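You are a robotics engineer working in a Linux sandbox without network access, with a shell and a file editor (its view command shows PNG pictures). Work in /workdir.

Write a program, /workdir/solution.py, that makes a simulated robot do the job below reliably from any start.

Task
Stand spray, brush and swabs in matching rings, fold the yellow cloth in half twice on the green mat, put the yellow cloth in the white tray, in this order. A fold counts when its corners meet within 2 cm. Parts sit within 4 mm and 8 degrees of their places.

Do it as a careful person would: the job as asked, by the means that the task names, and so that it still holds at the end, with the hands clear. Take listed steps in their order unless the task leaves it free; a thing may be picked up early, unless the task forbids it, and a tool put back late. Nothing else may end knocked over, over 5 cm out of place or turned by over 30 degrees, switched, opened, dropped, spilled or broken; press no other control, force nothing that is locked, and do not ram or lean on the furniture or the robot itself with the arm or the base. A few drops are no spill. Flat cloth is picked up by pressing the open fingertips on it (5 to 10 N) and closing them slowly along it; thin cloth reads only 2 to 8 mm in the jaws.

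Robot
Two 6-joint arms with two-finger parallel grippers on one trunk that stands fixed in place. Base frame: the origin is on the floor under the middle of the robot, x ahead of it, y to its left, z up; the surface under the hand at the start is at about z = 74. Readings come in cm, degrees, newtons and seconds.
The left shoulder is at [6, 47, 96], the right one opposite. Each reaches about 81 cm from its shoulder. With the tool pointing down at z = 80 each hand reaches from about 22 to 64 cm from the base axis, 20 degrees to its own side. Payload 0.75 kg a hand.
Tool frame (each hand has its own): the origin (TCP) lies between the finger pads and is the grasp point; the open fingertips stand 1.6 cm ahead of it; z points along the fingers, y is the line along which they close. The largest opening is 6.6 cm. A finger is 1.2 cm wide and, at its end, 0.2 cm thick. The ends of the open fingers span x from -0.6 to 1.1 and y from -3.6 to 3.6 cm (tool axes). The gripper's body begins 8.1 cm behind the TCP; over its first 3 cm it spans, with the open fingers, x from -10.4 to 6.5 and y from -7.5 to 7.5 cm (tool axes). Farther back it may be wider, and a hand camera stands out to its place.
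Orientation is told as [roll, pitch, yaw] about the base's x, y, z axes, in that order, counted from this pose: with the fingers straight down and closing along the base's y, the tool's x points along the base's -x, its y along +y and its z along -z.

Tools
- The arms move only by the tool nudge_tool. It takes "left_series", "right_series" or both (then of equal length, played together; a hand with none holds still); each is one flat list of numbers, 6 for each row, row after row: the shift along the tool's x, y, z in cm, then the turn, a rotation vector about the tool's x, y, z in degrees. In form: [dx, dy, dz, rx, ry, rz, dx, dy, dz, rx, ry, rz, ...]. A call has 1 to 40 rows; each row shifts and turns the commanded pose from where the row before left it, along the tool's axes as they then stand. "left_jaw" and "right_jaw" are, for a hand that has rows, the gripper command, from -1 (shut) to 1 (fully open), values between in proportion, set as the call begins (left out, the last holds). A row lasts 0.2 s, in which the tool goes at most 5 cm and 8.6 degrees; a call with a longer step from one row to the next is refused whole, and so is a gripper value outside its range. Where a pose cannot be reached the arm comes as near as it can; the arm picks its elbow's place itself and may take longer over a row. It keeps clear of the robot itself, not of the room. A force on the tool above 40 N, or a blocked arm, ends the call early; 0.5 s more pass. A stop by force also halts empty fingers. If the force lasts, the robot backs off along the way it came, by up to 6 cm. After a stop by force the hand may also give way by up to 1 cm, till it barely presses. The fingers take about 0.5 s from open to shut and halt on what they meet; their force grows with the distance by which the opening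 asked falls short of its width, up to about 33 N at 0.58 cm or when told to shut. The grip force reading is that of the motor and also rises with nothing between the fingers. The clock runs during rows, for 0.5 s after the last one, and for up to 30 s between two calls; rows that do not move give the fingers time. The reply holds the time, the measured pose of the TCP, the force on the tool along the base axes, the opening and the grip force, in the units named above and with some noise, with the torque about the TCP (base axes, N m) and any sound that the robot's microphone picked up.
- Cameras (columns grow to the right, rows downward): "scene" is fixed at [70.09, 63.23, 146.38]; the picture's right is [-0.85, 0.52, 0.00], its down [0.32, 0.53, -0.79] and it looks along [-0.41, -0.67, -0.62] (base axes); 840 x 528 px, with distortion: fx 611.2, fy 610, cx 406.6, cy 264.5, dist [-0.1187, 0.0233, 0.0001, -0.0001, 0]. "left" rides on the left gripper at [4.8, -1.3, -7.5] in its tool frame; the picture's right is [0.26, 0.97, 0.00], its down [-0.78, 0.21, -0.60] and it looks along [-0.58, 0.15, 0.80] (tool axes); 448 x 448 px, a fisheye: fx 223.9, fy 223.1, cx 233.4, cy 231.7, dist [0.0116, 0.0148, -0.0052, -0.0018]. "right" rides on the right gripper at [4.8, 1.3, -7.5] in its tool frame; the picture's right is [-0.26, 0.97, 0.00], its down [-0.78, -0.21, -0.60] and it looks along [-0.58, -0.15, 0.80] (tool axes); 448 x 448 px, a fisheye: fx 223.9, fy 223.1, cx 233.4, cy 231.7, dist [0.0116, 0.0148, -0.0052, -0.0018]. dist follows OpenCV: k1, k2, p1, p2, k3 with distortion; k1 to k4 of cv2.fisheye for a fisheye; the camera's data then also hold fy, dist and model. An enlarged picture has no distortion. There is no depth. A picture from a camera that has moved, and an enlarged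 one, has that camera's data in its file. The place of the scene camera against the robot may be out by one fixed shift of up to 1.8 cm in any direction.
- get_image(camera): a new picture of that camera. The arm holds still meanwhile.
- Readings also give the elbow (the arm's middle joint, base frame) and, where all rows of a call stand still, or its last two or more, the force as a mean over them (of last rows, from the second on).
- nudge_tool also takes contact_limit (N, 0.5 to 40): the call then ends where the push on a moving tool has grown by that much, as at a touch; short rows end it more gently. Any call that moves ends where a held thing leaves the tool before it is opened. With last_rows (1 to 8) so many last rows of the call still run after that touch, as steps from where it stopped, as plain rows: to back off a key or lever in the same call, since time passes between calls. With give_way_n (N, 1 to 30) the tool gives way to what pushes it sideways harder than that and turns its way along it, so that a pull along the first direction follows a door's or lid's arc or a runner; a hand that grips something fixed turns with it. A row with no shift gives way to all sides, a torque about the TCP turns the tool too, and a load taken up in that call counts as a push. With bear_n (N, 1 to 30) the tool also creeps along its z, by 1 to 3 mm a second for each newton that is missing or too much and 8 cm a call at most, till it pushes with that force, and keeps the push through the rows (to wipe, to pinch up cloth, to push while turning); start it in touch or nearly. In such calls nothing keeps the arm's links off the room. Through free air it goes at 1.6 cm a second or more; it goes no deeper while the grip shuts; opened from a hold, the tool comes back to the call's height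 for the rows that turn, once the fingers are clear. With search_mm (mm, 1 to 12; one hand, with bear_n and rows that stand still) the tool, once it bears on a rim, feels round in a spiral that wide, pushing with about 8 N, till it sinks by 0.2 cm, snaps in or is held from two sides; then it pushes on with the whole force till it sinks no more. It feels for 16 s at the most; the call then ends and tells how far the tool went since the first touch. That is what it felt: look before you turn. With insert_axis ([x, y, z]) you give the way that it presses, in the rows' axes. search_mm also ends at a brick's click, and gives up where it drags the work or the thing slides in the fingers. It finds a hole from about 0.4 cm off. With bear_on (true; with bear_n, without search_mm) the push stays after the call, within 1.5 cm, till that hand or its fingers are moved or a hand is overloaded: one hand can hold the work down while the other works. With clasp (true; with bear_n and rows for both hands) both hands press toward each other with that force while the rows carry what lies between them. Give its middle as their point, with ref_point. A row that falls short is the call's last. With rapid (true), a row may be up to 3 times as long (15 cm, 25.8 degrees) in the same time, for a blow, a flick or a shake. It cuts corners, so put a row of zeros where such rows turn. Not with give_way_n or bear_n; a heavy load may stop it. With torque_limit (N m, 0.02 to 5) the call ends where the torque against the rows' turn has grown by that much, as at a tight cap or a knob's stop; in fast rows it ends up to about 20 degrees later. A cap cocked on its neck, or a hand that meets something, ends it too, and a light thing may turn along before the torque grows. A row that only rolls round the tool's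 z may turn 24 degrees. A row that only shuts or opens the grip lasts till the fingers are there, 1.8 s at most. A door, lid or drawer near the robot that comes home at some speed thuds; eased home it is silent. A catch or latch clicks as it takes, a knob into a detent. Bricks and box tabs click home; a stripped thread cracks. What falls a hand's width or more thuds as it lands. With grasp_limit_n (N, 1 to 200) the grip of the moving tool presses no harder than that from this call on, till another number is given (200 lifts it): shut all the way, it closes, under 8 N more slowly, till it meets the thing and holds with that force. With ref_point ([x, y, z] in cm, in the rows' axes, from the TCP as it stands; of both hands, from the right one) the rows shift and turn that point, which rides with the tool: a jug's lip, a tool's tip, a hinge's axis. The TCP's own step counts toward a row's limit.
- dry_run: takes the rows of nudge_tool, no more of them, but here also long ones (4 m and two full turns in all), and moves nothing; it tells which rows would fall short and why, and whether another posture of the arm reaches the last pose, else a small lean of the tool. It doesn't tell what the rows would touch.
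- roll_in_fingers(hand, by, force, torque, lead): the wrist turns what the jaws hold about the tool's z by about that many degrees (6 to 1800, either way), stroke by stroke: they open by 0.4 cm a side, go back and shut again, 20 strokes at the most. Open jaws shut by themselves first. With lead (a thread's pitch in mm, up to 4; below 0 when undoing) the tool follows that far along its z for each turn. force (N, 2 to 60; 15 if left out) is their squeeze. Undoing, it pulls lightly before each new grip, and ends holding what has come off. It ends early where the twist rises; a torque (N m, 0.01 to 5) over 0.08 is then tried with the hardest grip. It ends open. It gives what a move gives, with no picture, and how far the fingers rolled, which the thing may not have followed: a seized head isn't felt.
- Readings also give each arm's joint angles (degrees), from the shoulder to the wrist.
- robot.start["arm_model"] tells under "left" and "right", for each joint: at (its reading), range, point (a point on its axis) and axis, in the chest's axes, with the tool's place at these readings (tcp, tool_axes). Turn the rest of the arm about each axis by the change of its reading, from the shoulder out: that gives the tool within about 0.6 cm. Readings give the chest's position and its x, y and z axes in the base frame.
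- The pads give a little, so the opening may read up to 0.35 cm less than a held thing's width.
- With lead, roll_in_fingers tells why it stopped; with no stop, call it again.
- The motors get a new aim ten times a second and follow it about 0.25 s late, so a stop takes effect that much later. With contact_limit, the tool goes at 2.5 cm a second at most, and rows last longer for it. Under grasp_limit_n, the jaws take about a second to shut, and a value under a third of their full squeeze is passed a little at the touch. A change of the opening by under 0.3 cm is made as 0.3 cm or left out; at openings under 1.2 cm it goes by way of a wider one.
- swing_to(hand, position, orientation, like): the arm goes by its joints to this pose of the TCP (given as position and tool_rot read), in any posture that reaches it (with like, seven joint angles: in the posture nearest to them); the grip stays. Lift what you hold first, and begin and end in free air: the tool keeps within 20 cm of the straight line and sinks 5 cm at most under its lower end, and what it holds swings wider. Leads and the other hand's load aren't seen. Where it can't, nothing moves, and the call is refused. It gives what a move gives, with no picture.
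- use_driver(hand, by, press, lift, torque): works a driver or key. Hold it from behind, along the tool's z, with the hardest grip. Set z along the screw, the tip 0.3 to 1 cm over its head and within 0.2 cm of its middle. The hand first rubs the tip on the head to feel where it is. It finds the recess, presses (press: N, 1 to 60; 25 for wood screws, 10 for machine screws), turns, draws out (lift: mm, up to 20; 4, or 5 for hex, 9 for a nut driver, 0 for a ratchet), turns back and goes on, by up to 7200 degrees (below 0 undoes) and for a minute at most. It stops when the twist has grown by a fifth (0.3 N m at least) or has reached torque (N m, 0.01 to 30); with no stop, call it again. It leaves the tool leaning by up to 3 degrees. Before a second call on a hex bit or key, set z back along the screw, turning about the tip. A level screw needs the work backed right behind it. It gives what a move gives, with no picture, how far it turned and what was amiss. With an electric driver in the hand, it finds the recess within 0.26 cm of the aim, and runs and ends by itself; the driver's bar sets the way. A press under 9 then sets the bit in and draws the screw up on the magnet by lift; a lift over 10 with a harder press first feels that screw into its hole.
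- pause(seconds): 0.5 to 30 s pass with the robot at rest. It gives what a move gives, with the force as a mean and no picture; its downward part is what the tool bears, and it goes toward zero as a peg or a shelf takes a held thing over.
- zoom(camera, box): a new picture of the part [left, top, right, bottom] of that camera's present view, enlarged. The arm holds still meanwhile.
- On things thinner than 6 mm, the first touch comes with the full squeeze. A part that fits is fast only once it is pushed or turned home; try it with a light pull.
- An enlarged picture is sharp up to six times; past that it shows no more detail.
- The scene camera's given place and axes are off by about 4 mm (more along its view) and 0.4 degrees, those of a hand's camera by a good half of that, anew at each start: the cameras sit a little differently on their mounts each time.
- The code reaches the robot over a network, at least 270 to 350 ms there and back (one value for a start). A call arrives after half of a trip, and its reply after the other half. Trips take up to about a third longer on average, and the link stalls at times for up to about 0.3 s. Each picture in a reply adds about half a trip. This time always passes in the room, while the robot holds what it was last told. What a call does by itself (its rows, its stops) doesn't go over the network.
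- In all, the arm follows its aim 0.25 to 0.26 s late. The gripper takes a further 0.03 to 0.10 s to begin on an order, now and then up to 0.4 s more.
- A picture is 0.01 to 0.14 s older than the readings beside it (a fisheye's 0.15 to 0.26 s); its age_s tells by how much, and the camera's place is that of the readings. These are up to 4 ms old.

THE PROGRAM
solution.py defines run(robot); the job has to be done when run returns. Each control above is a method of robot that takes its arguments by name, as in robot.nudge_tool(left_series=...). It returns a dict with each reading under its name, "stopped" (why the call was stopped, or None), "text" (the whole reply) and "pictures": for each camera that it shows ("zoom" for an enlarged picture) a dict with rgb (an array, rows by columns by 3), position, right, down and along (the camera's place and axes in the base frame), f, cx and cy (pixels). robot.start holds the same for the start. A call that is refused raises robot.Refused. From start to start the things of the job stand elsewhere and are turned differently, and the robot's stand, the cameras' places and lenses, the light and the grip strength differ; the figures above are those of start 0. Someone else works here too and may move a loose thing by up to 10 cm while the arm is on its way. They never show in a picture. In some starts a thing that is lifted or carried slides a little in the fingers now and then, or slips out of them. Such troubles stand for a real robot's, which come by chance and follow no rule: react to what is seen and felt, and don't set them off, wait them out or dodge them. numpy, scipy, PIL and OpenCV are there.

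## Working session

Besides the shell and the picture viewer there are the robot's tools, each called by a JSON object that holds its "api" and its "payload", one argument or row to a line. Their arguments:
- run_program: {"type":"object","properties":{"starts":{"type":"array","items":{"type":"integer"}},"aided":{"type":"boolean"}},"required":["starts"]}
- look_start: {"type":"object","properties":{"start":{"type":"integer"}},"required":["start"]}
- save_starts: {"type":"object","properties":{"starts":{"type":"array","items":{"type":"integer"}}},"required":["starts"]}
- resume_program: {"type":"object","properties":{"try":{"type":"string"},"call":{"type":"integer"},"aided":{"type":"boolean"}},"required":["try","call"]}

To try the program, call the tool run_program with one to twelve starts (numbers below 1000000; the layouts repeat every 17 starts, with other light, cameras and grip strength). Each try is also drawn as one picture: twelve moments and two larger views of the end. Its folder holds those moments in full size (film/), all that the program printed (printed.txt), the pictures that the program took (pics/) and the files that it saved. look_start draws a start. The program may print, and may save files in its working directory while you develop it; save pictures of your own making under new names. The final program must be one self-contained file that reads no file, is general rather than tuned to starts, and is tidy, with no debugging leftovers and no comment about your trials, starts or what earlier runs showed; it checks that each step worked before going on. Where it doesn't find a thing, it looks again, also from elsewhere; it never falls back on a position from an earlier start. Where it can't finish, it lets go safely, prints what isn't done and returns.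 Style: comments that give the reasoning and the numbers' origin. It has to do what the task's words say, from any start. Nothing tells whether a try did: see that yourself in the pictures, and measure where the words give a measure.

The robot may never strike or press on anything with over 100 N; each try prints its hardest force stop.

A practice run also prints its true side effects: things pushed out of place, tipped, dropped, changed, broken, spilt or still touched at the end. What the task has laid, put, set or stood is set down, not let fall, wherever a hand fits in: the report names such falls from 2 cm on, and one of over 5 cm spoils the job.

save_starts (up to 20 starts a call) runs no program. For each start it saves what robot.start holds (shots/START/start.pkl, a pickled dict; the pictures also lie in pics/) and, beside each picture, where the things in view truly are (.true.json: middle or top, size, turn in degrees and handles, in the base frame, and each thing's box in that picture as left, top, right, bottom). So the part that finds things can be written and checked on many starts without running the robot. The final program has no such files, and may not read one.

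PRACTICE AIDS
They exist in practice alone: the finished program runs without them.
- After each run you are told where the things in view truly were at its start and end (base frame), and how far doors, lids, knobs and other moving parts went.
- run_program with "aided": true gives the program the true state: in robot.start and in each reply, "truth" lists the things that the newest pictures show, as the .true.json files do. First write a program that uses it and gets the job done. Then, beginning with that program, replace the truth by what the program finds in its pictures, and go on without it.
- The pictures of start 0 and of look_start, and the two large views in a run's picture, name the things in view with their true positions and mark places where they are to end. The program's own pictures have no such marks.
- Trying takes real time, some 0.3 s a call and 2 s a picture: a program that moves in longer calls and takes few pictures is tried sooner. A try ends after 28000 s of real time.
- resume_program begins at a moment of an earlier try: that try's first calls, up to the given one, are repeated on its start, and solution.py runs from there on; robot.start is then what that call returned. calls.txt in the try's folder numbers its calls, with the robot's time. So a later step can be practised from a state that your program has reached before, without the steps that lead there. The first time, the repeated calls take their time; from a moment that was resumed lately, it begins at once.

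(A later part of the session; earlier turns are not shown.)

```bash
cd /workdir; ls src src/old dev; wc -l src/*.py solution.py; cat src/x_hang.py
```

```text
dev:
cam.py
e1.py
e2.py
e3.py
e4.py
e5.py
e6.py
e7.py
fit.py
lib0.py
lib1.py
mk.sh
mont.py
ortho.py
rs.py
t1.py
t10.py
t11.py
t2.py
t3.py
t4.py
t5.py
t6.py
t7.py
t8.py
t9.py
v.sh

src:
a_base.py
b_rig.py
c_mat.py
d_solids.py
dbg.py
e_bench.py
f_items.py
g_cloth.py
mk.sh
old
x_hang.py
z_items.py

src/old:
e_items.py
e_try.py
x_fold_018.py
x_hang_020.py
x_hang_021.py
x_hang_022.py
x_lag.py
   168 src/a_base.py
   205 src/b_rig.py
   110 src/c_mat.py
   268 src/d_solids.py
    60 src/dbg.py
   119 src/e_bench.py
   233 src/f_items.py
   175 src/g_cloth.py
   139 src/x_hang.py
    12 src/z_items.py
  1477 solution.py
  2966 total
def CLOTH(rig, tag, hands=(), pts=None, m=4):
    for h in hands:
        v = rig.look(h); z = rig.enlarge(h, v, [h.pose[0] + h.pose[1][:, 2] * 1.3] if pts is None else [pts[h]], m); LOG.image(z.rgb, tag.strip() + '_' + h.name); LOG.keep(tag.strip() + '_' + h.name, v, z)
    if not hands: rig.look()
    c = np.array(TRUE('yellow cloth')); t = LOG.truth['yellow cloth']
    P(tag, 'c', t['centre'], 'top', t['top_z'], 'c0', c[0], '3-0', (c[3] - c[0]).round(1), '2-1', (c[2] - c[1]).round(1), '0-1', (c[0] - c[1]).round(1), 'max %.1f' % max(length(a - b) for a in c for b in c))
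    return c

def SCENE(rig, tag, point, m=18):
    v = rig.look(); LOG.image(rig.enlarge(None, v, [point], m).rgb, tag); CLOTH(rig, '  ' + tag)


def reachable(t, point, axes):
    radial = bearing(point - t.hand.shoulder)
    for lean in range(0, 50):
        pose = t.pose(point, turn(heading(radial - 90) * lean) @ axes)
        if length(t.hand.elbow_and_wrist(t.hand.as_read(pose))[1] - t.hand.shoulder) < 58.6: break
    return pose

def nip(F, hand, middle, along, w, V, ks):
    rig = F.rig; force = V['force']
    for attempt in range(4):
        t = Touch(hand, at_height(middle - along * w / 2, MAT_TOP + LAYER), along)
        F.hover([t], 4, w); F.press(t, force, w); p0 = t.point; gs = []
        c = np.array(TRUE('yellow cloth')); before = (c[ks[0]] + c[ks[1]]) / 2
        if V['mode'] == 'slow':
            for _ in range(3):
                st = rig.stay([hand], 14, jaws={hand: 0}, grasp_limit_n=7.9, **t.bearing_down(force)); gs.append(hand.opening)
                if not st: break
        else:
            for o in list(np.arange(w - 0.5, 1.1, -0.5)) + [0]: rig.stay([hand], 1, jaws={hand: o}, grasp_limit_n=200, **t.bearing_down(force)); gs.append(hand.opening)
        rig.stay([hand], 3, jaws={hand: 0}, grasp_limit_n=200); g = hand.opening
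        F.lift(t, 2.0); rig.look(); c = np.array(TRUE('yellow cloth')); off = ((c[ks[0]] + c[ks[1]]) / 2 - t.point) @ along
        v = rig.look(hand); LOG.keep('nip_' + hand.name, v, rig.look(), point=t.point)
        P('NIP', hand.name, attempt, gs[-2:], g, hand.opening, 'aim err %.2f' % ((p0 - before) @ along), 'ASYM %.2f' % off, 'span %.1f' % length(c[ks[0]] - c[ks[1]]))
        if hand.opening > 0.12: return t
        t.spot = at_height(t.point, MAT_TOP + LAYER); F.press(t, 4)
        rig.stay([hand], 4, jaws={hand: w + 0.5}, **t.bearing_down(4)); F.lift(t, 3); rig.look()
        c = np.array(TRUE('yellow cloth')); P('  reopened span %.1f' % length(c[ks[0]] - c[ks[1]]), LOG.truth['yellow cloth']['top_z'])
        m = (c[ks[0]] + c[ks[1]]) / 2; middle = middle + along * ((m - middle) @ along + np.clip(off, -0.3, 0.3))
    raise Trouble('no nip')

def pinch(F, hand, rim, out, d, layers, lean=0, roll=3, least=0.12):
    rig = F.rig; w = d + 1.4
    for attempt in range(3):
        t = Touch(hand, at_height(rim - out * d, MAT_TOP + layers * LAYER * 0.7), out, roll + (0, -1.5, 1.5)[attempt], lean)
        F.hover([t], 4, w); F.press(t, 7, w); p0 = t.spot
        F.work_jaws(t, list(np.arange(w - 1, 1.2, -1)) + [0], 7)
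        rig.stay([hand], 2, jaws={hand: 0}, grasp_limit_n=200)
        P('PINCHED', hand.name, attempt, t.lean, hand.opening, level(p0 - rim + out * d), level(t.point - t.spot))
        if hand.opening > least:
            F.lift(t, 1.5); v = rig.look(hand); LOG.image(rig.enlarge(hand, v, [t.point], 6).rgb, 'pinch'); return t
        rig.stay([hand], 2, jaws={hand: 2}); F.lift(t, 3)
    raise Trouble('no pinch')

def lay(F, ts, ends, yaw, u, hang, extra, power, tag, clear=1.0):
    rig = F.rig; high = ends[0][2] + hang + clear; axes = [turn(UP * yaw) @ t.axes for t in ts]; starts = [t.point for t in ts]
    rig.move({t.hand: [reachable(t, at_height(p, z), t.axes) for z in np.linspace(p[2], high, 5)] for t, p in zip(ts, starts)}, step=1.2, hold=1)
    SCENE(rig, 'up' + tag, np.mean([t.point for t in ts], 0) - UP * 6, 15)
    P('  gaps', *[t.hand.opening for t in ts])
    m0, m1 = np.mean(starts, 0), np.mean(ends, 0) - u * (hang + extra)
    def carried(e, p, x): return at_height(m0 + (m1 - m0) * x + turn(UP * yaw * x) @ ((p - m0) * (1 - x) + x * turn(-UP * yaw) @ (e - np.mean(ends, 0))), high)
    rig.move({t.hand: [reachable(t, carried(e, p, x), turn(UP * yaw * x) @ t.axes) for x in np.linspace(0.1, 1, 10)] for t, e, p in zip(ts, ends, starts)}, step=1.5, hold=1)
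    if tag == '2': SCENE(rig, 'turned' + tag, np.mean([t.point for t in ts], 0) - UP * 6, 15); P('  gaps', *[t.hand.opening for t in ts])
    s = np.linspace(0, 1, 13)
    def path(t, e, a, ss): return [reachable(t, e - u * (hang + extra) * (1 - x) + UP * (hang + clear) * (1 - x ** power), a) for x in ss]
    rig.move({t.hand: path(t, e, a, s[1:]) for t, e, a in zip(ts, ends, axes)}, step=1.2, hold=1)
    CLOTH(rig, '  down' + tag)
    rig.stay([t.hand for t in ts], 2, jaws={t.hand: 2.4 for t in ts})
    rig.move({t.hand: [reachable(t, t.point + UP * 5, t.hand.pose[1])] for t in ts}, step=1.0)

def transfer(F, bench, sheet, out, V):
    rig, R = F.rig, bench.right
    for views in bench.overviews(bench.beyond_tray()):
        if bench.see_tray(views): break
    tray = bench.tray; o = sheet.outline
    out = max((sheet.away, -sheet.away, sheet.left, -sheet.left), key=lambda d: d @ out); side = np.cross(UP, out)
    middle = out * ((o @ out).max() + (o @ out).min()) / 2 + side * ((o @ side).max() + (o @ side).min()) / 2 + UP * MAT_TOP
    rim = middle + out * ((o[np.abs((o - middle) @ side) < 1] - middle) @ out).max(); span = 2 * length(rim - middle)
    t = pinch(F, R, rim, out, 3.2, 4); p = t.point
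    u = heading(tray.yaw - 90); yaw = wrap(bearing(u) - bearing(out)); hang = span - 1.3
    end = at_height(tray.well + u * 6.0, TRAY_FLOOR + 1.0); axes = turn(UP * yaw) @ t.axes
    if V['carry'] == 'drag':
        H = 10; mid = at_height(end - u * 9, TABLE + H)
        rig.move({R: [reachable(t, at_height(p + out * 2, TABLE + H), t.axes), reachable(t, mid, axes)]}, step=1.2, hold=1)
        SCENE(rig, 'overT', t.point - UP * 7, 15)
        rig.move({R: [reachable(t, end - u * 9 * (1 - x) + UP * (mid[2] - end[2]) * (1 - x ** 1.4), axes) for x in np.linspace(0.1, 1, 10)]}, step=1.0, hold=1)
    else:
        high = TABLE + hang + 5; start = end - u * (hang + 2)
        rig.move({R: [reachable(t, at_height(p - out * x * 3, p[2] + (high - p[2]) * x), t.axes) for x in np.linspace(0.2, 1, 5)] + [reachable(t, at_height(start, high), axes)]}, step=1.2, hold=3)
        SCENE(rig, 'overT', t.point - UP * 9, 15)
        rig.move({R: [reachable(t, start + u * (hang + 2) * x + UP * (hang + 1) * (1 - x ** 1.4), axes) for x in np.linspace(0, 1, 13)]}, step=1.2, hold=1)
    CLOTH(rig, '  laid')
    rig.stay([R], 2, jaws={R: 2.4})
    rig.move({R: [raised(R.pose, 6)]}, step=1.0)
    bench.travel({R: (at_height(tray.well - heading(0) * 5, TABLE + 18), tool_axes(0))}, jaws={R: 6.6})
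    CLOTH(rig, 'TRAY', [R], {R: tray.well}, 12); P('well', tray.well, TRUE('white tray'))

def flip(F, bench, sheet, V):
    rig, L = F.rig, bench.left; o = sheet.outline; away, left = sheet.away, sheet.left; cs = sheet.corners
    def rim(m, out): return m + out * ((o[np.abs((o - m) @ away) < 1] - m) @ out).max()
    a, b = rim(cs[1] + away * V['e'], -left), rim(cs[0] + away * V['e'], left); d = V['d']
    t = pinch(F, L, a, -left, d, 2); p = t.point; H = V['H']; c = np.array(TRUE('yellow cloth'))
    end = at_height(b - left * (d + 0.3), MAT_TOP + 1.0); upright = tool_axes(t.yaw)
    def pose(x):
        f = (1 - np.cos(np.pi * x)) / 2
        axes = turn(-away * V['roll'] * smooth_step((x - 0.15) / 0.5)) @ blend((p, t.axes), (p, upright), smooth_step(x / 0.6))[1]
        return reachable(t, p + f * (end - p) + UP * H * np.sin(np.pi * x) ** 1.2, axes)
    rig.move({L: [pose(x) for x in np.linspace(0.05, 0.4, 8)]}, step=1.2); SCENE(rig, 'up2', t.point - UP * 4, 14)
    rig.move({L: [pose(x) for x in np.linspace(0.45, 1, 12)]}, step=1.2, hold=1)
    SCENE(rig, 'down2', t.point - left * 6, 14); P('  moved', np.array(TRUE('yellow cloth'))[[0, 3]] - c[[0, 3]], 'miss', t.point - end)
    if V['roll']:
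        rig.stay([L], 2, jaws={L: 1.3}); rig.move({L: [(L.pose[0] + left * 4 + UP * 1.5, L.pose[1]), (L.pose[0] + left * 6 + UP * 8, L.pose[1])]}, step=0.8)
    else:
        rig.move({L: [(L.pose[0] + left * 0.7 + UP * 0.3, L.pose[1])]}, step=0.5, hold=1, jaws={L: 2.6}); rig.move({L: [raised(L.pose, 5)]}, step=1.0)

def run(robot):
    robot = LOG.wrap(robot)
    try:
        V = dict(mode='slow', force=8, e=8.0, H=(6, 10)[VAR % 2], roll=(45, 0, 45)[VAR // 4 % 3], d=(2.4, 3.2)[VAR // 2 % 2], carry='drag'); P('V', V)
        bench = Bench(robot); bench.survey(); rig = bench.rig; mat = bench.mat
        F = Folder(bench); sheet = F.see(1); hands = rig.hands; L, R = hands
        away, left = heading(mat.yaw), heading(mat.yaw + 90); cs = sheet.corners; tr = np.array(TRUE('yellow cloth')); P('cerr', (cs - tr)[:, :2].round(1).tolist())
        mids = [(cs[0] + cs[3]) / 2 - sheet.left * 1.6, (cs[1] + cs[2]) / 2 + sheet.left * 1.6]
        ts = [nip(F, h, m, sheet.away, 4.8, V, ks) for h, m, ks in zip(hands, mids, ((0, 3), (1, 2)))]
        half = length(mids[0] - mids[1]) / 2; yaw = wrap(mat.yaw - bearing(ts[0].point - ts[1].point) + 90)
        centre = mat.middle + left * 1.5
        ends = [centre - away * 3.0 + left * half * h.side + UP * 0.6 for h in hands]
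        lay(F, ts, ends, yaw, away, 16.1 - 2.4, 5, 1.4, '1', 2.0)
        sheet = F.see(2); CLOTH(rig, 'FOLD1', [R], {R: sheet.middle}, 12)
        bench.travel({R: bench.parked(R)}, step=4.0)
        flip(F, bench, sheet, V)
        sheet = F.see(4); CLOTH(rig, 'FOLD2', [R], {R: sheet.middle}, 11)
        bench.travel({L: bench.parked(L)}, step=4.0)
        transfer(F, bench, sheet, -left, V)
    except Exception as e:
        import traceback; P('TROUBLE', traceback.format_exc()[-700:])
    finally:
        LOG.save()
```

```bash
cd /workdir; cat src/b_rig.py src/g_cloth.py
```

```text
# ---------------------------------------------------------------- the robot

FULL_OPENING = 6.6
TIP = 1.6            # the fingertips stand this far ahead of the TCP
# Friction lets each joint rest anywhere within so many degrees of its aim (measured with small steps).
DEAD_BAND = np.array([0.14, 1.05, 0.42, 0.12, 0.23, 0.12])
SAG = 0.033          # degrees that the shoulder hangs lower for each further cm of reach (measured)


def finger_corners(opening, side):
    """Corners of one finger in the tool frame: a wedge that widens from its tip to 5.2 by 2.7 cm."""
    levels = ((TIP, 0.6, 0.0, 0.3), (-3.5, 2.7, 0.0, 2.7), (-8.1, 2.3, 0.0, 2.7))
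    return np.array([[x, side * (opening / 2 + y), z]
                     for z, half, *faces in levels for x in (-half, half) for y in faces])


class Hand:
    """One hand: its readings, its arm's geometry, and how far it truly lies from where it is read.

    The true pose differs from the read one by a shift and a turn about the TCP that change only slowly
    with the posture, so they are kept from one look of the hand's camera to the next.
    """

    def __init__(self, name, start):
        self.name = name
        self.side = 1 if name == "left" else -1
        model = start["arm_model"][name]
        chain = np.array([model["point"][k] for k in (1, 3, 5)] + [model["tcp"]], float)
        self.shoulder = start["chest position"] + chain[0] @ start["chest axes"]
        self.upper_arm, self.forearm, self.wrist_to_tcp = length(np.diff(chain, axis=0))
        self.shift, self.rotation = np.zeros(3), np.eye(3)
        self.slack = np.zeros(6)   # where each joint's aim lies in its dead band
        self.note(start)
        self.anchor()

    def note(self, reply):
        angles = Rotation.from_euler("xyz", reply[self.name + "_tool_rot"], degrees=True)
        self.read = np.array(reply[self.name + "_position"], float), angles.as_matrix() @ FINGERS_DOWN
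        self.opening = reply[self.name + "_finger_gap"]

    @property
    def pose(self):
        return self.read[0] + self.shift, self.rotation @ self.read[1]

    def as_read(self, pose):
        return pose[0] - self.shift, self.rotation.T @ pose[1]

    def correct(self, shift, rotation):
        self.shift, self.rotation = self.shift + shift, rotation @ self.rotation

    def elbow_and_wrist(self, read):
        wrist = read[0] - self.wrist_to_tcp * read[1][:, 2]
        span = wrist - self.shoulder
        along = (length(span) + (self.upper_arm ** 2 - self.forearm ** 2) / length(span)) / 2
        rise = np.sqrt(max(self.upper_arm ** 2 - along ** 2, 4.0))
        return self.shoulder + along * unit(span) + rise * across(unit(span), UP), wrist

    def reaches(self, pose):
        """Within reach with 1.2 cm to spare, and with the wrist bent: a straight one spins the forearm."""
        read = self.as_read(pose)
        elbow, wrist = self.elbow_and_wrist(read)
        return (length(wrist - self.shoulder) < self.upper_arm + self.forearm - 1.2
                and unit(wrist - elbow) @ read[1][:, 2] < np.cos(np.radians(20)))

    def jacobian(self, read):
        """How the tool shifts and turns for one degree of each of the six joints."""
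        elbow, wrist = self.elbow_and_wrist(read)
        hinge, forearm, tool = unit(np.cross(UP, wrist - self.shoulder)), unit(wrist - elbow), read[1][:, 2]
        axes = np.array([UP, hinge, hinge, forearm, unit(np.cross(forearm, tool)), tool])
        pivots = np.array([self.shoulder, self.shoulder, elbow, wrist, wrist, wrist])
        return np.c_[np.radians(np.cross(axes, read[0] - pivots)), axes].T

    def joint_steps(self, start, end):
        """The joints' steps between two near poses (damped, for a stretched arm)."""
        jacobian = self.jacobian(end)
        step = np.r_[end[0] - start[0], turn_vector(end[1] @ start[1].T)]
        return np.linalg.solve(jacobian.T @ jacobian + 1e-4 * np.eye(6), jacobian.T @ step)

    def aim_for(self, read):
        """The command under which the arm, with its present slack, rests at a pose."""
        lag = self.slack.copy()
        lag[1] -= SAG * (length((read[0] - self.shoulder)[:2]) - 30)
        step = self.jacobian(read) @ lag
        return read[0] + step[:3], turn(step[3:]) @ read[1]

    def lead(self, start, end):
        """The command for a short step: each joint that has to move is aimed across its dead band first."""
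        # The factor lets a step of a tenth of the band ask for all of it, yet ignores the readings' noise.
        self.slack = np.clip(self.slack + 20 * self.joint_steps(start, end), -DEAD_BAND, DEAD_BAND)
        return self.aim_for(end)

    def anchor(self):
        """Count further steps from where the hand has got to."""
        self.goal, self.aim = self.read, self.aim_for(self.read)


def steps_between(starts, ends, step, angle):
    """Several hands' moves, cut into as many equal steps as the longest needs."""
    count = max(max(length(b[0] - a[0]) / step, length(turn_vector(b[1] @ a[1].T)) / angle, 1)
                for a, b in zip(starts, ends))
    count = int(np.ceil(count))
    return [[blend(a, b, (k + 1) / count) for a, b in zip(starts, ends)] for k in range(count)]


class Rig:
    """The robot's controls, in true poses."""

    def __init__(self, robot):
        self.robot = robot
        self.left, self.right = self.hands = Hand("left", robot.start), Hand("right", robot.start)
        self.scene_error = np.zeros(3), np.eye(3)

    def play(self, hands, stages, jaws=None, hold=0, **options):
        """Lead the commanded poses through stages (one pose a hand). Returns why it was stopped, or None."""
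        rows = []
        for stage in stages:
            for aims in steps_between([hand.aim for hand in hands], stage, 4.9, 8.4):   # the limits of a row
                rows.append([np.r_[(aim[0] - hand.aim[0]) @ hand.aim[1], turn_vector(hand.aim[1].T @ aim[1])]
                             for hand, aim in zip(hands, aims)])
                for hand, aim in zip(hands, aims):
                    hand.aim = aim
        rows = np.array(rows + [np.zeros((len(hands), 6))] * hold).round(4)
        for hand, opening in (jaws or {}).items():
            options[hand.name + "_jaw"] = float(np.clip(2 * opening / FULL_OPENING - 1, -1, 1))
        for first in range(0, len(rows), 40):
            series = {hand.name + "_series": rows[first:first + 40, k].ravel().tolist() for k, hand in enumerate(hands)}
            reply = self.robot.nudge_tool(**series, **options)
            for hand in self.hands:
                hand.note(reply)
            LOG.call(self, hands, reply, options)  # dbg
            if reply["stopped"]:
                for hand in hands:
                    # A stop makes the measured pose the commanded one.
                    hand.goal, hand.aim, hand.slack = hand.read, hand.read, np.zeros(6)
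                break
        return reply["stopped"]

    def move(self, paths, step=3.0, pressing=False, **options):
        """Take hands through lists of true poses, `step` cm to a row of 0.2 s.

        With `pressing`, what a hand falls short is kept as a push, and the next move goes on from the goal.
        """
        hands = list(paths)
        last, stages = [hand.goal for hand in hands], []
        for poses in zip(*paths.values()):
            for reads in steps_between(last, [hand.as_read(pose) for hand, pose in zip(hands, poses)], step, 6.5):
                stages.append([hand.lead(a, b) for hand, a, b in zip(hands, last, reads)])
                last = reads
        for hand, goal in zip(hands, last):
            hand.goal = goal
        stopped = self.play(hands, stages, **options)
        if not (pressing or stopped):
            for hand in hands:
                hand.anchor()
        return stopped

    def stay(self, hands, rows, **options):
        return self.play(hands, [[hand.aim for hand in hands]], hold=rows - 1, **options)

    def push(self, shifts, rows, **options):
        """Shift the commands of hands that touch something, so that they keep their push."""
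        self.play(list(shifts), [[(hand.aim[0] + shift * (k + 1) / rows, hand.aim[1]) for hand, shift in shifts.items()]
                                 for k in range(rows)], **options)

    def ease(self, hands):
        """Take a push back without moving."""
        for hand in hands:
            hand.goal = hand.read
        self.move({hand: [hand.pose] for hand in hands}, hold=1)

    def look(self, hand=None, box=None):
        """A picture from a hand's camera or the scene camera, whole or enlarged, in its true place."""
        camera = hand.name if hand else "scene"
        if box is None:
            view = View(self.robot.get_image(camera=camera)["pictures"][camera])
        else:
            view = View(self.robot.zoom(camera=camera, box=box)["pictures"]["zoom"])
        LOG.picture(self, hand, view)  # dbg
        if hand is None:
            return view.moved(*self.scene_error, view.eye)
        view = view.moved(hand.shift, hand.rotation, hand.read[0])
        point, axes = hand.pose
        for side in (1, -1):
            corners = finger_corners(hand.opening, side)
            # Points along all chords, since a fisheye bends the finger's edges.
            chords = corners[:, None, None] + np.linspace(0, 1, 5)[:, None] * (corners - corners[:, None])[:, :, None]
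            chords = chords.reshape(-1, 3)
            view.block(point + chords[chords[:, 2] > -6] @ axes.T, margin=0.02 * view.f[0])
        if view.fisheye:
            pixels = np.dstack(np.meshgrid(*map(np.arange, view.size)))
            # The lens shows 61 degrees to each side, and the gripper's body fills what looks backward.
            rays = view.rays(pixels)
            view.blocked |= (rays @ view.axes[:, 2] < np.cos(np.radians(61))) | (rays @ axes[:, 2] < 0.1)
        return view

    def enlarge(self, hand, whole, points, margin):
        """An enlarged picture of some points, with a margin in cm; `whole` is the camera's present view."""
        pixels = whole.project(points)
        middle = (pixels.min(0) + pixels.max(0)) / 2
        half = np.ptp(pixels, axis=0) / 2 + margin * whole.f / length(np.mean(points, 0) - whole.eye)
        half = whole.size * np.clip((half / whole.size).max(), 1 / 12, 1 / 3)   # sharp up to six times
        middle = np.clip(middle, half, whole.size - half)
        return self.look(hand, [int(x) for x in np.r_[middle - half, middle + half]])


# ---------------------------------------------------------------- seeing the cloth

LAYER = 0.2   # the cloth's thickness


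def cloth_border(view, z):
    """The cloth's outline in a view, laid on a level: points and outward normals."""
    pixels, normals, within, beyond = border(view, is_yellow, np.array([1.0, 0.0, -1.0]))
    points, normals = on_level(view, pixels, normals, z)
    # A dark grey neighbour is a finger or an arm in front of the cloth, not its edge.
    keep = view.shows(points + 0.3 * normals) & (is_green(beyond) | (beyond.max(1) > 0.45 * within.max(1)))
    return points[keep], normals[keep]


def cloth_outline(views, middle, z):
    """The outline of what is yellow in some view and green in none; None if that is no more than a scrap."""
    step, half = 0.2, 36
    grid = table_grid(middle, half, step) + UP * (z - TABLE)
    yellow, green = np.zeros((2, len(grid)), bool)
    for view in views:
        colours, shown = view.colours(grid), view.shows(grid)
        yellow |= is_yellow(colours) & shown
        green |= is_green(colours) & shown
    side = round(len(grid) ** 0.5)
    area = cv2.morphologyEx((yellow & ~green).reshape(side, side).astype(np.uint8), cv2.MORPH_OPEN, np.ones((3, 3)))
    LOG.image(np.dstack([area * 255, yellow.reshape(side, side) * np.uint8(255), green.reshape(side, side) * np.uint8(100)]).transpose(1, 0, 2)[::-1, ::-1].copy(), 'map')  # dbg
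    contour = max(cv2.findContours(area, cv2.RETR_EXTERNAL, cv2.CHAIN_APPROX_NONE)[0], key=cv2.contourArea, default=None)
    if contour is None or cv2.contourArea(contour) * step ** 2 < 80:
        return None
    return grid.reshape(side, side, 3)[contour[:, 0, 1], contour[:, 0, 0]]


class Sheet:
    """The cloth as it lies, open or folded: a four-sided figure.

    Its corners are counted from the near left one: near left, near right, far right, far left.
    """

    def __init__(self, outline):
        self.outline = outline
        yaw = (cv2.minAreaRect(outline[:, :2].astype(np.float32))[2] + 45) % 90 - 45
        self.away, self.left = heading(yaw), heading(yaw + 90)
        self.normals = [(a * self.away, b * self.left) for a, b in ((-1, 1), (-1, -1), (1, -1), (1, 1))]
        self.corners = np.array([outline[np.argmax(outline @ (a + b))] for a, b in self.normals])
        self.middle = self.corners.mean(0)
        self.size = np.ptp(outline @ self.away), np.ptp(outline @ self.left)


def corner_in(view, guess, normals, reach):
    """Where two edges with about these normals meet near a guess; None if they don't show there."""
    points, outward = cloth_border(view, guess[2])
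    corner = guess
    for band in (reach, reach, 0.7, 0.5, 0.5):
        shift = np.zeros(3)
        for normal, other in (normals, normals[::-1]):
            along, out = (corner - points) @ other, (points - corner) @ normal
            # The edges wave over a hand's length, so only their last 5 cm count.
            use = (outward @ normal > 0.8) & (np.abs(out) < band + 0.2 * along) & (along > 0.4) & (along < 5)
            if use.sum() < 5 or np.ptp(along[use]) < 1.2:
                return None
            shift += normal * np.polyfit(along[use], out[use], 1)[1]
        corner = corner + shift
    return corner


# ---------------------------------------------------------------- handling the cloth

def smooth_step(x):
    x = np.clip(x, 0, 1)
    return x * x * (3 - 2 * x)


def mirrored(vector, normal):
    return vector - 2 * (vector @ normal) * normal


def level(vector):
    return at_height(vector, 0)


class Touch:
    """A hand's stance on the cloth: one fingertip on `spot`, the other toward `out` from it.

    A positive roll lowers the outer fingertip.
    """

    def __init__(self, hand, spot, out, roll=0.0, lean=0):
        self.hand, self.spot, self.out = hand, spot, out
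        radial = bearing(spot - hand.shoulder)
        self.yaw = min((bearing(out) + 90, bearing(out) - 90), key=lambda yaw: abs(wrap(yaw - radial)))
        # Both tips must touch, so the tool may lean only in the plane of its pads: as little as reach allows.
        for self.lean in range(lean, 47, 2):
            self.axes = turn(np.cross(UP, out) * roll) @ tool_axes(self.yaw, self.lean)
            self.tip = np.array([min(0.06 * self.lean, 0.6), 0, TIP])   # leaning, a tip stands on its corner
            self.reachable = all(hand.reaches(self.over(height, 4)) for height in (-1, 5))
            if self.reachable:
                break

    def pose(self, point, axes):
        return point - axes @ self.tip, axes

    def over(self, height, opening=0.0):
        return self.pose(self.spot + self.out * opening / 2 + UP * height, self.axes)

    @property
    def point(self):
        """The middle between the fingertips."""
        return self.hand.pose[0] + self.hand.pose[1] @ self.tip

    def bearing_down(self, force):
        """The options of a call that presses straight down, however the tool leans."""
        return {"bear_n": force, "insert_axis": (-UP @ self.hand.pose[1]).round(3).tolist()}


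class Folder:
    def __init__(self, bench):
        self.bench, self.rig = bench, bench.rig

    def see(self, layers):
        """The cloth from both hands, shut and well above it, and from the scene camera."""
        bench, rig = self.bench, self.rig
        bench.travel({hand: (bench.mat.middle + [-11, 15 * hand.side, 20], tool_axes(0)) for hand in rig.hands},
                     jaws={hand: 0 for hand in rig.hands}, step=4.0)
        views = [bench.locate(hand) for hand in rig.hands] + [rig.look()]
        outline = cloth_outline(views, bench.mat.middle, MAT_TOP + layers * LAYER)
        if outline is None:
            raise Trouble("the yellow cloth was not found")
        sheet = Sheet(outline)
        P('sheet', sheet.corners[:, :2].round(1).tolist(), np.round(sheet.size, 1), TRUE('yellow cloth'))  # dbg
        return sheet

    def hover(self, touches, height, opening=0.0):
        """Bring hands over their spots, and let their cameras tell where they truly are."""
        self.bench.travel({touch.hand: touch.over(height, opening) for touch in touches},
                          jaws={touch.hand: opening for touch in touches})
        return [self.bench.locate(touch.hand) for touch in touches]

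    def press(self, touch, force, opening=0.0):
        """Set the fingertips down. Where they stop tells the hand's height better than its camera did."""
        hand = touch.hand
        self.rig.move({hand: [touch.over(1.5, opening), touch.over(-0.2, opening)]}, step=0.6, pressing=True)
        P('  near', hand.name, touch.point - touch.spot - touch.out * opening / 2)  # dbg
        self.rig.stay([hand], 7, **touch.bearing_down(force))
        P('  touch', hand.name, touch.point - touch.spot - touch.out * opening / 2, LOG.calls[-1][hand.name]['F'])  # dbg
        hand.correct(UP * (touch.spot[2] - 0.1 - touch.point[2]), np.eye(3))   # the cloth gives by 1 mm
        touch.spot = at_height(touch.point - touch.out * opening / 2, touch.spot[2])

    def work_jaws(self, touch, openings, force):
        """Open or shut by small steps while the hand follows, so that the inner finger stays put."""
        for opening in openings:
            self.rig.push({touch.hand: level(touch.spot + touch.out * opening / 2 - touch.point)}, 2,
                          jaws={touch.hand: opening}, grasp_limit_n=SQUEEZE, **touch.bearing_down(force))
            P('  jaws', touch.hand.name, touch.hand.opening, touch.point - touch.spot - touch.out * touch.hand.opening / 2, LOG.calls[-1][touch.hand.name]['F'])  # dbg

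    def lift(self, touch, height):
        """Pressing has crept the command down by an unknown length, so it is taken back until the tips rise."""
        hand = touch.hand
        for _ in range(5):
            hand.goal = hand.read
            self.rig.move({hand: [raised(hand.pose, max(height, 1.0))]}, step=1.0)
            if touch.point[2] > touch.spot[2] + height / 3:
                break

    def drag(self, touch, shift, force=3):
        self.press(touch, force)
        goal = touch.spot + shift
        for _ in range(4):
            left = level(goal - touch.point)
            if length(left) < 0.2:
                break
            self.rig.push({touch.hand: left}, int(length(left) / 0.8) + 1, **touch.bearing_down(force))
            P('  dragged', touch.hand.name, touch.point - goal, LOG.calls[-1][touch.hand.name]['F'])  # dbg
        self.lift(touch, 3)
```

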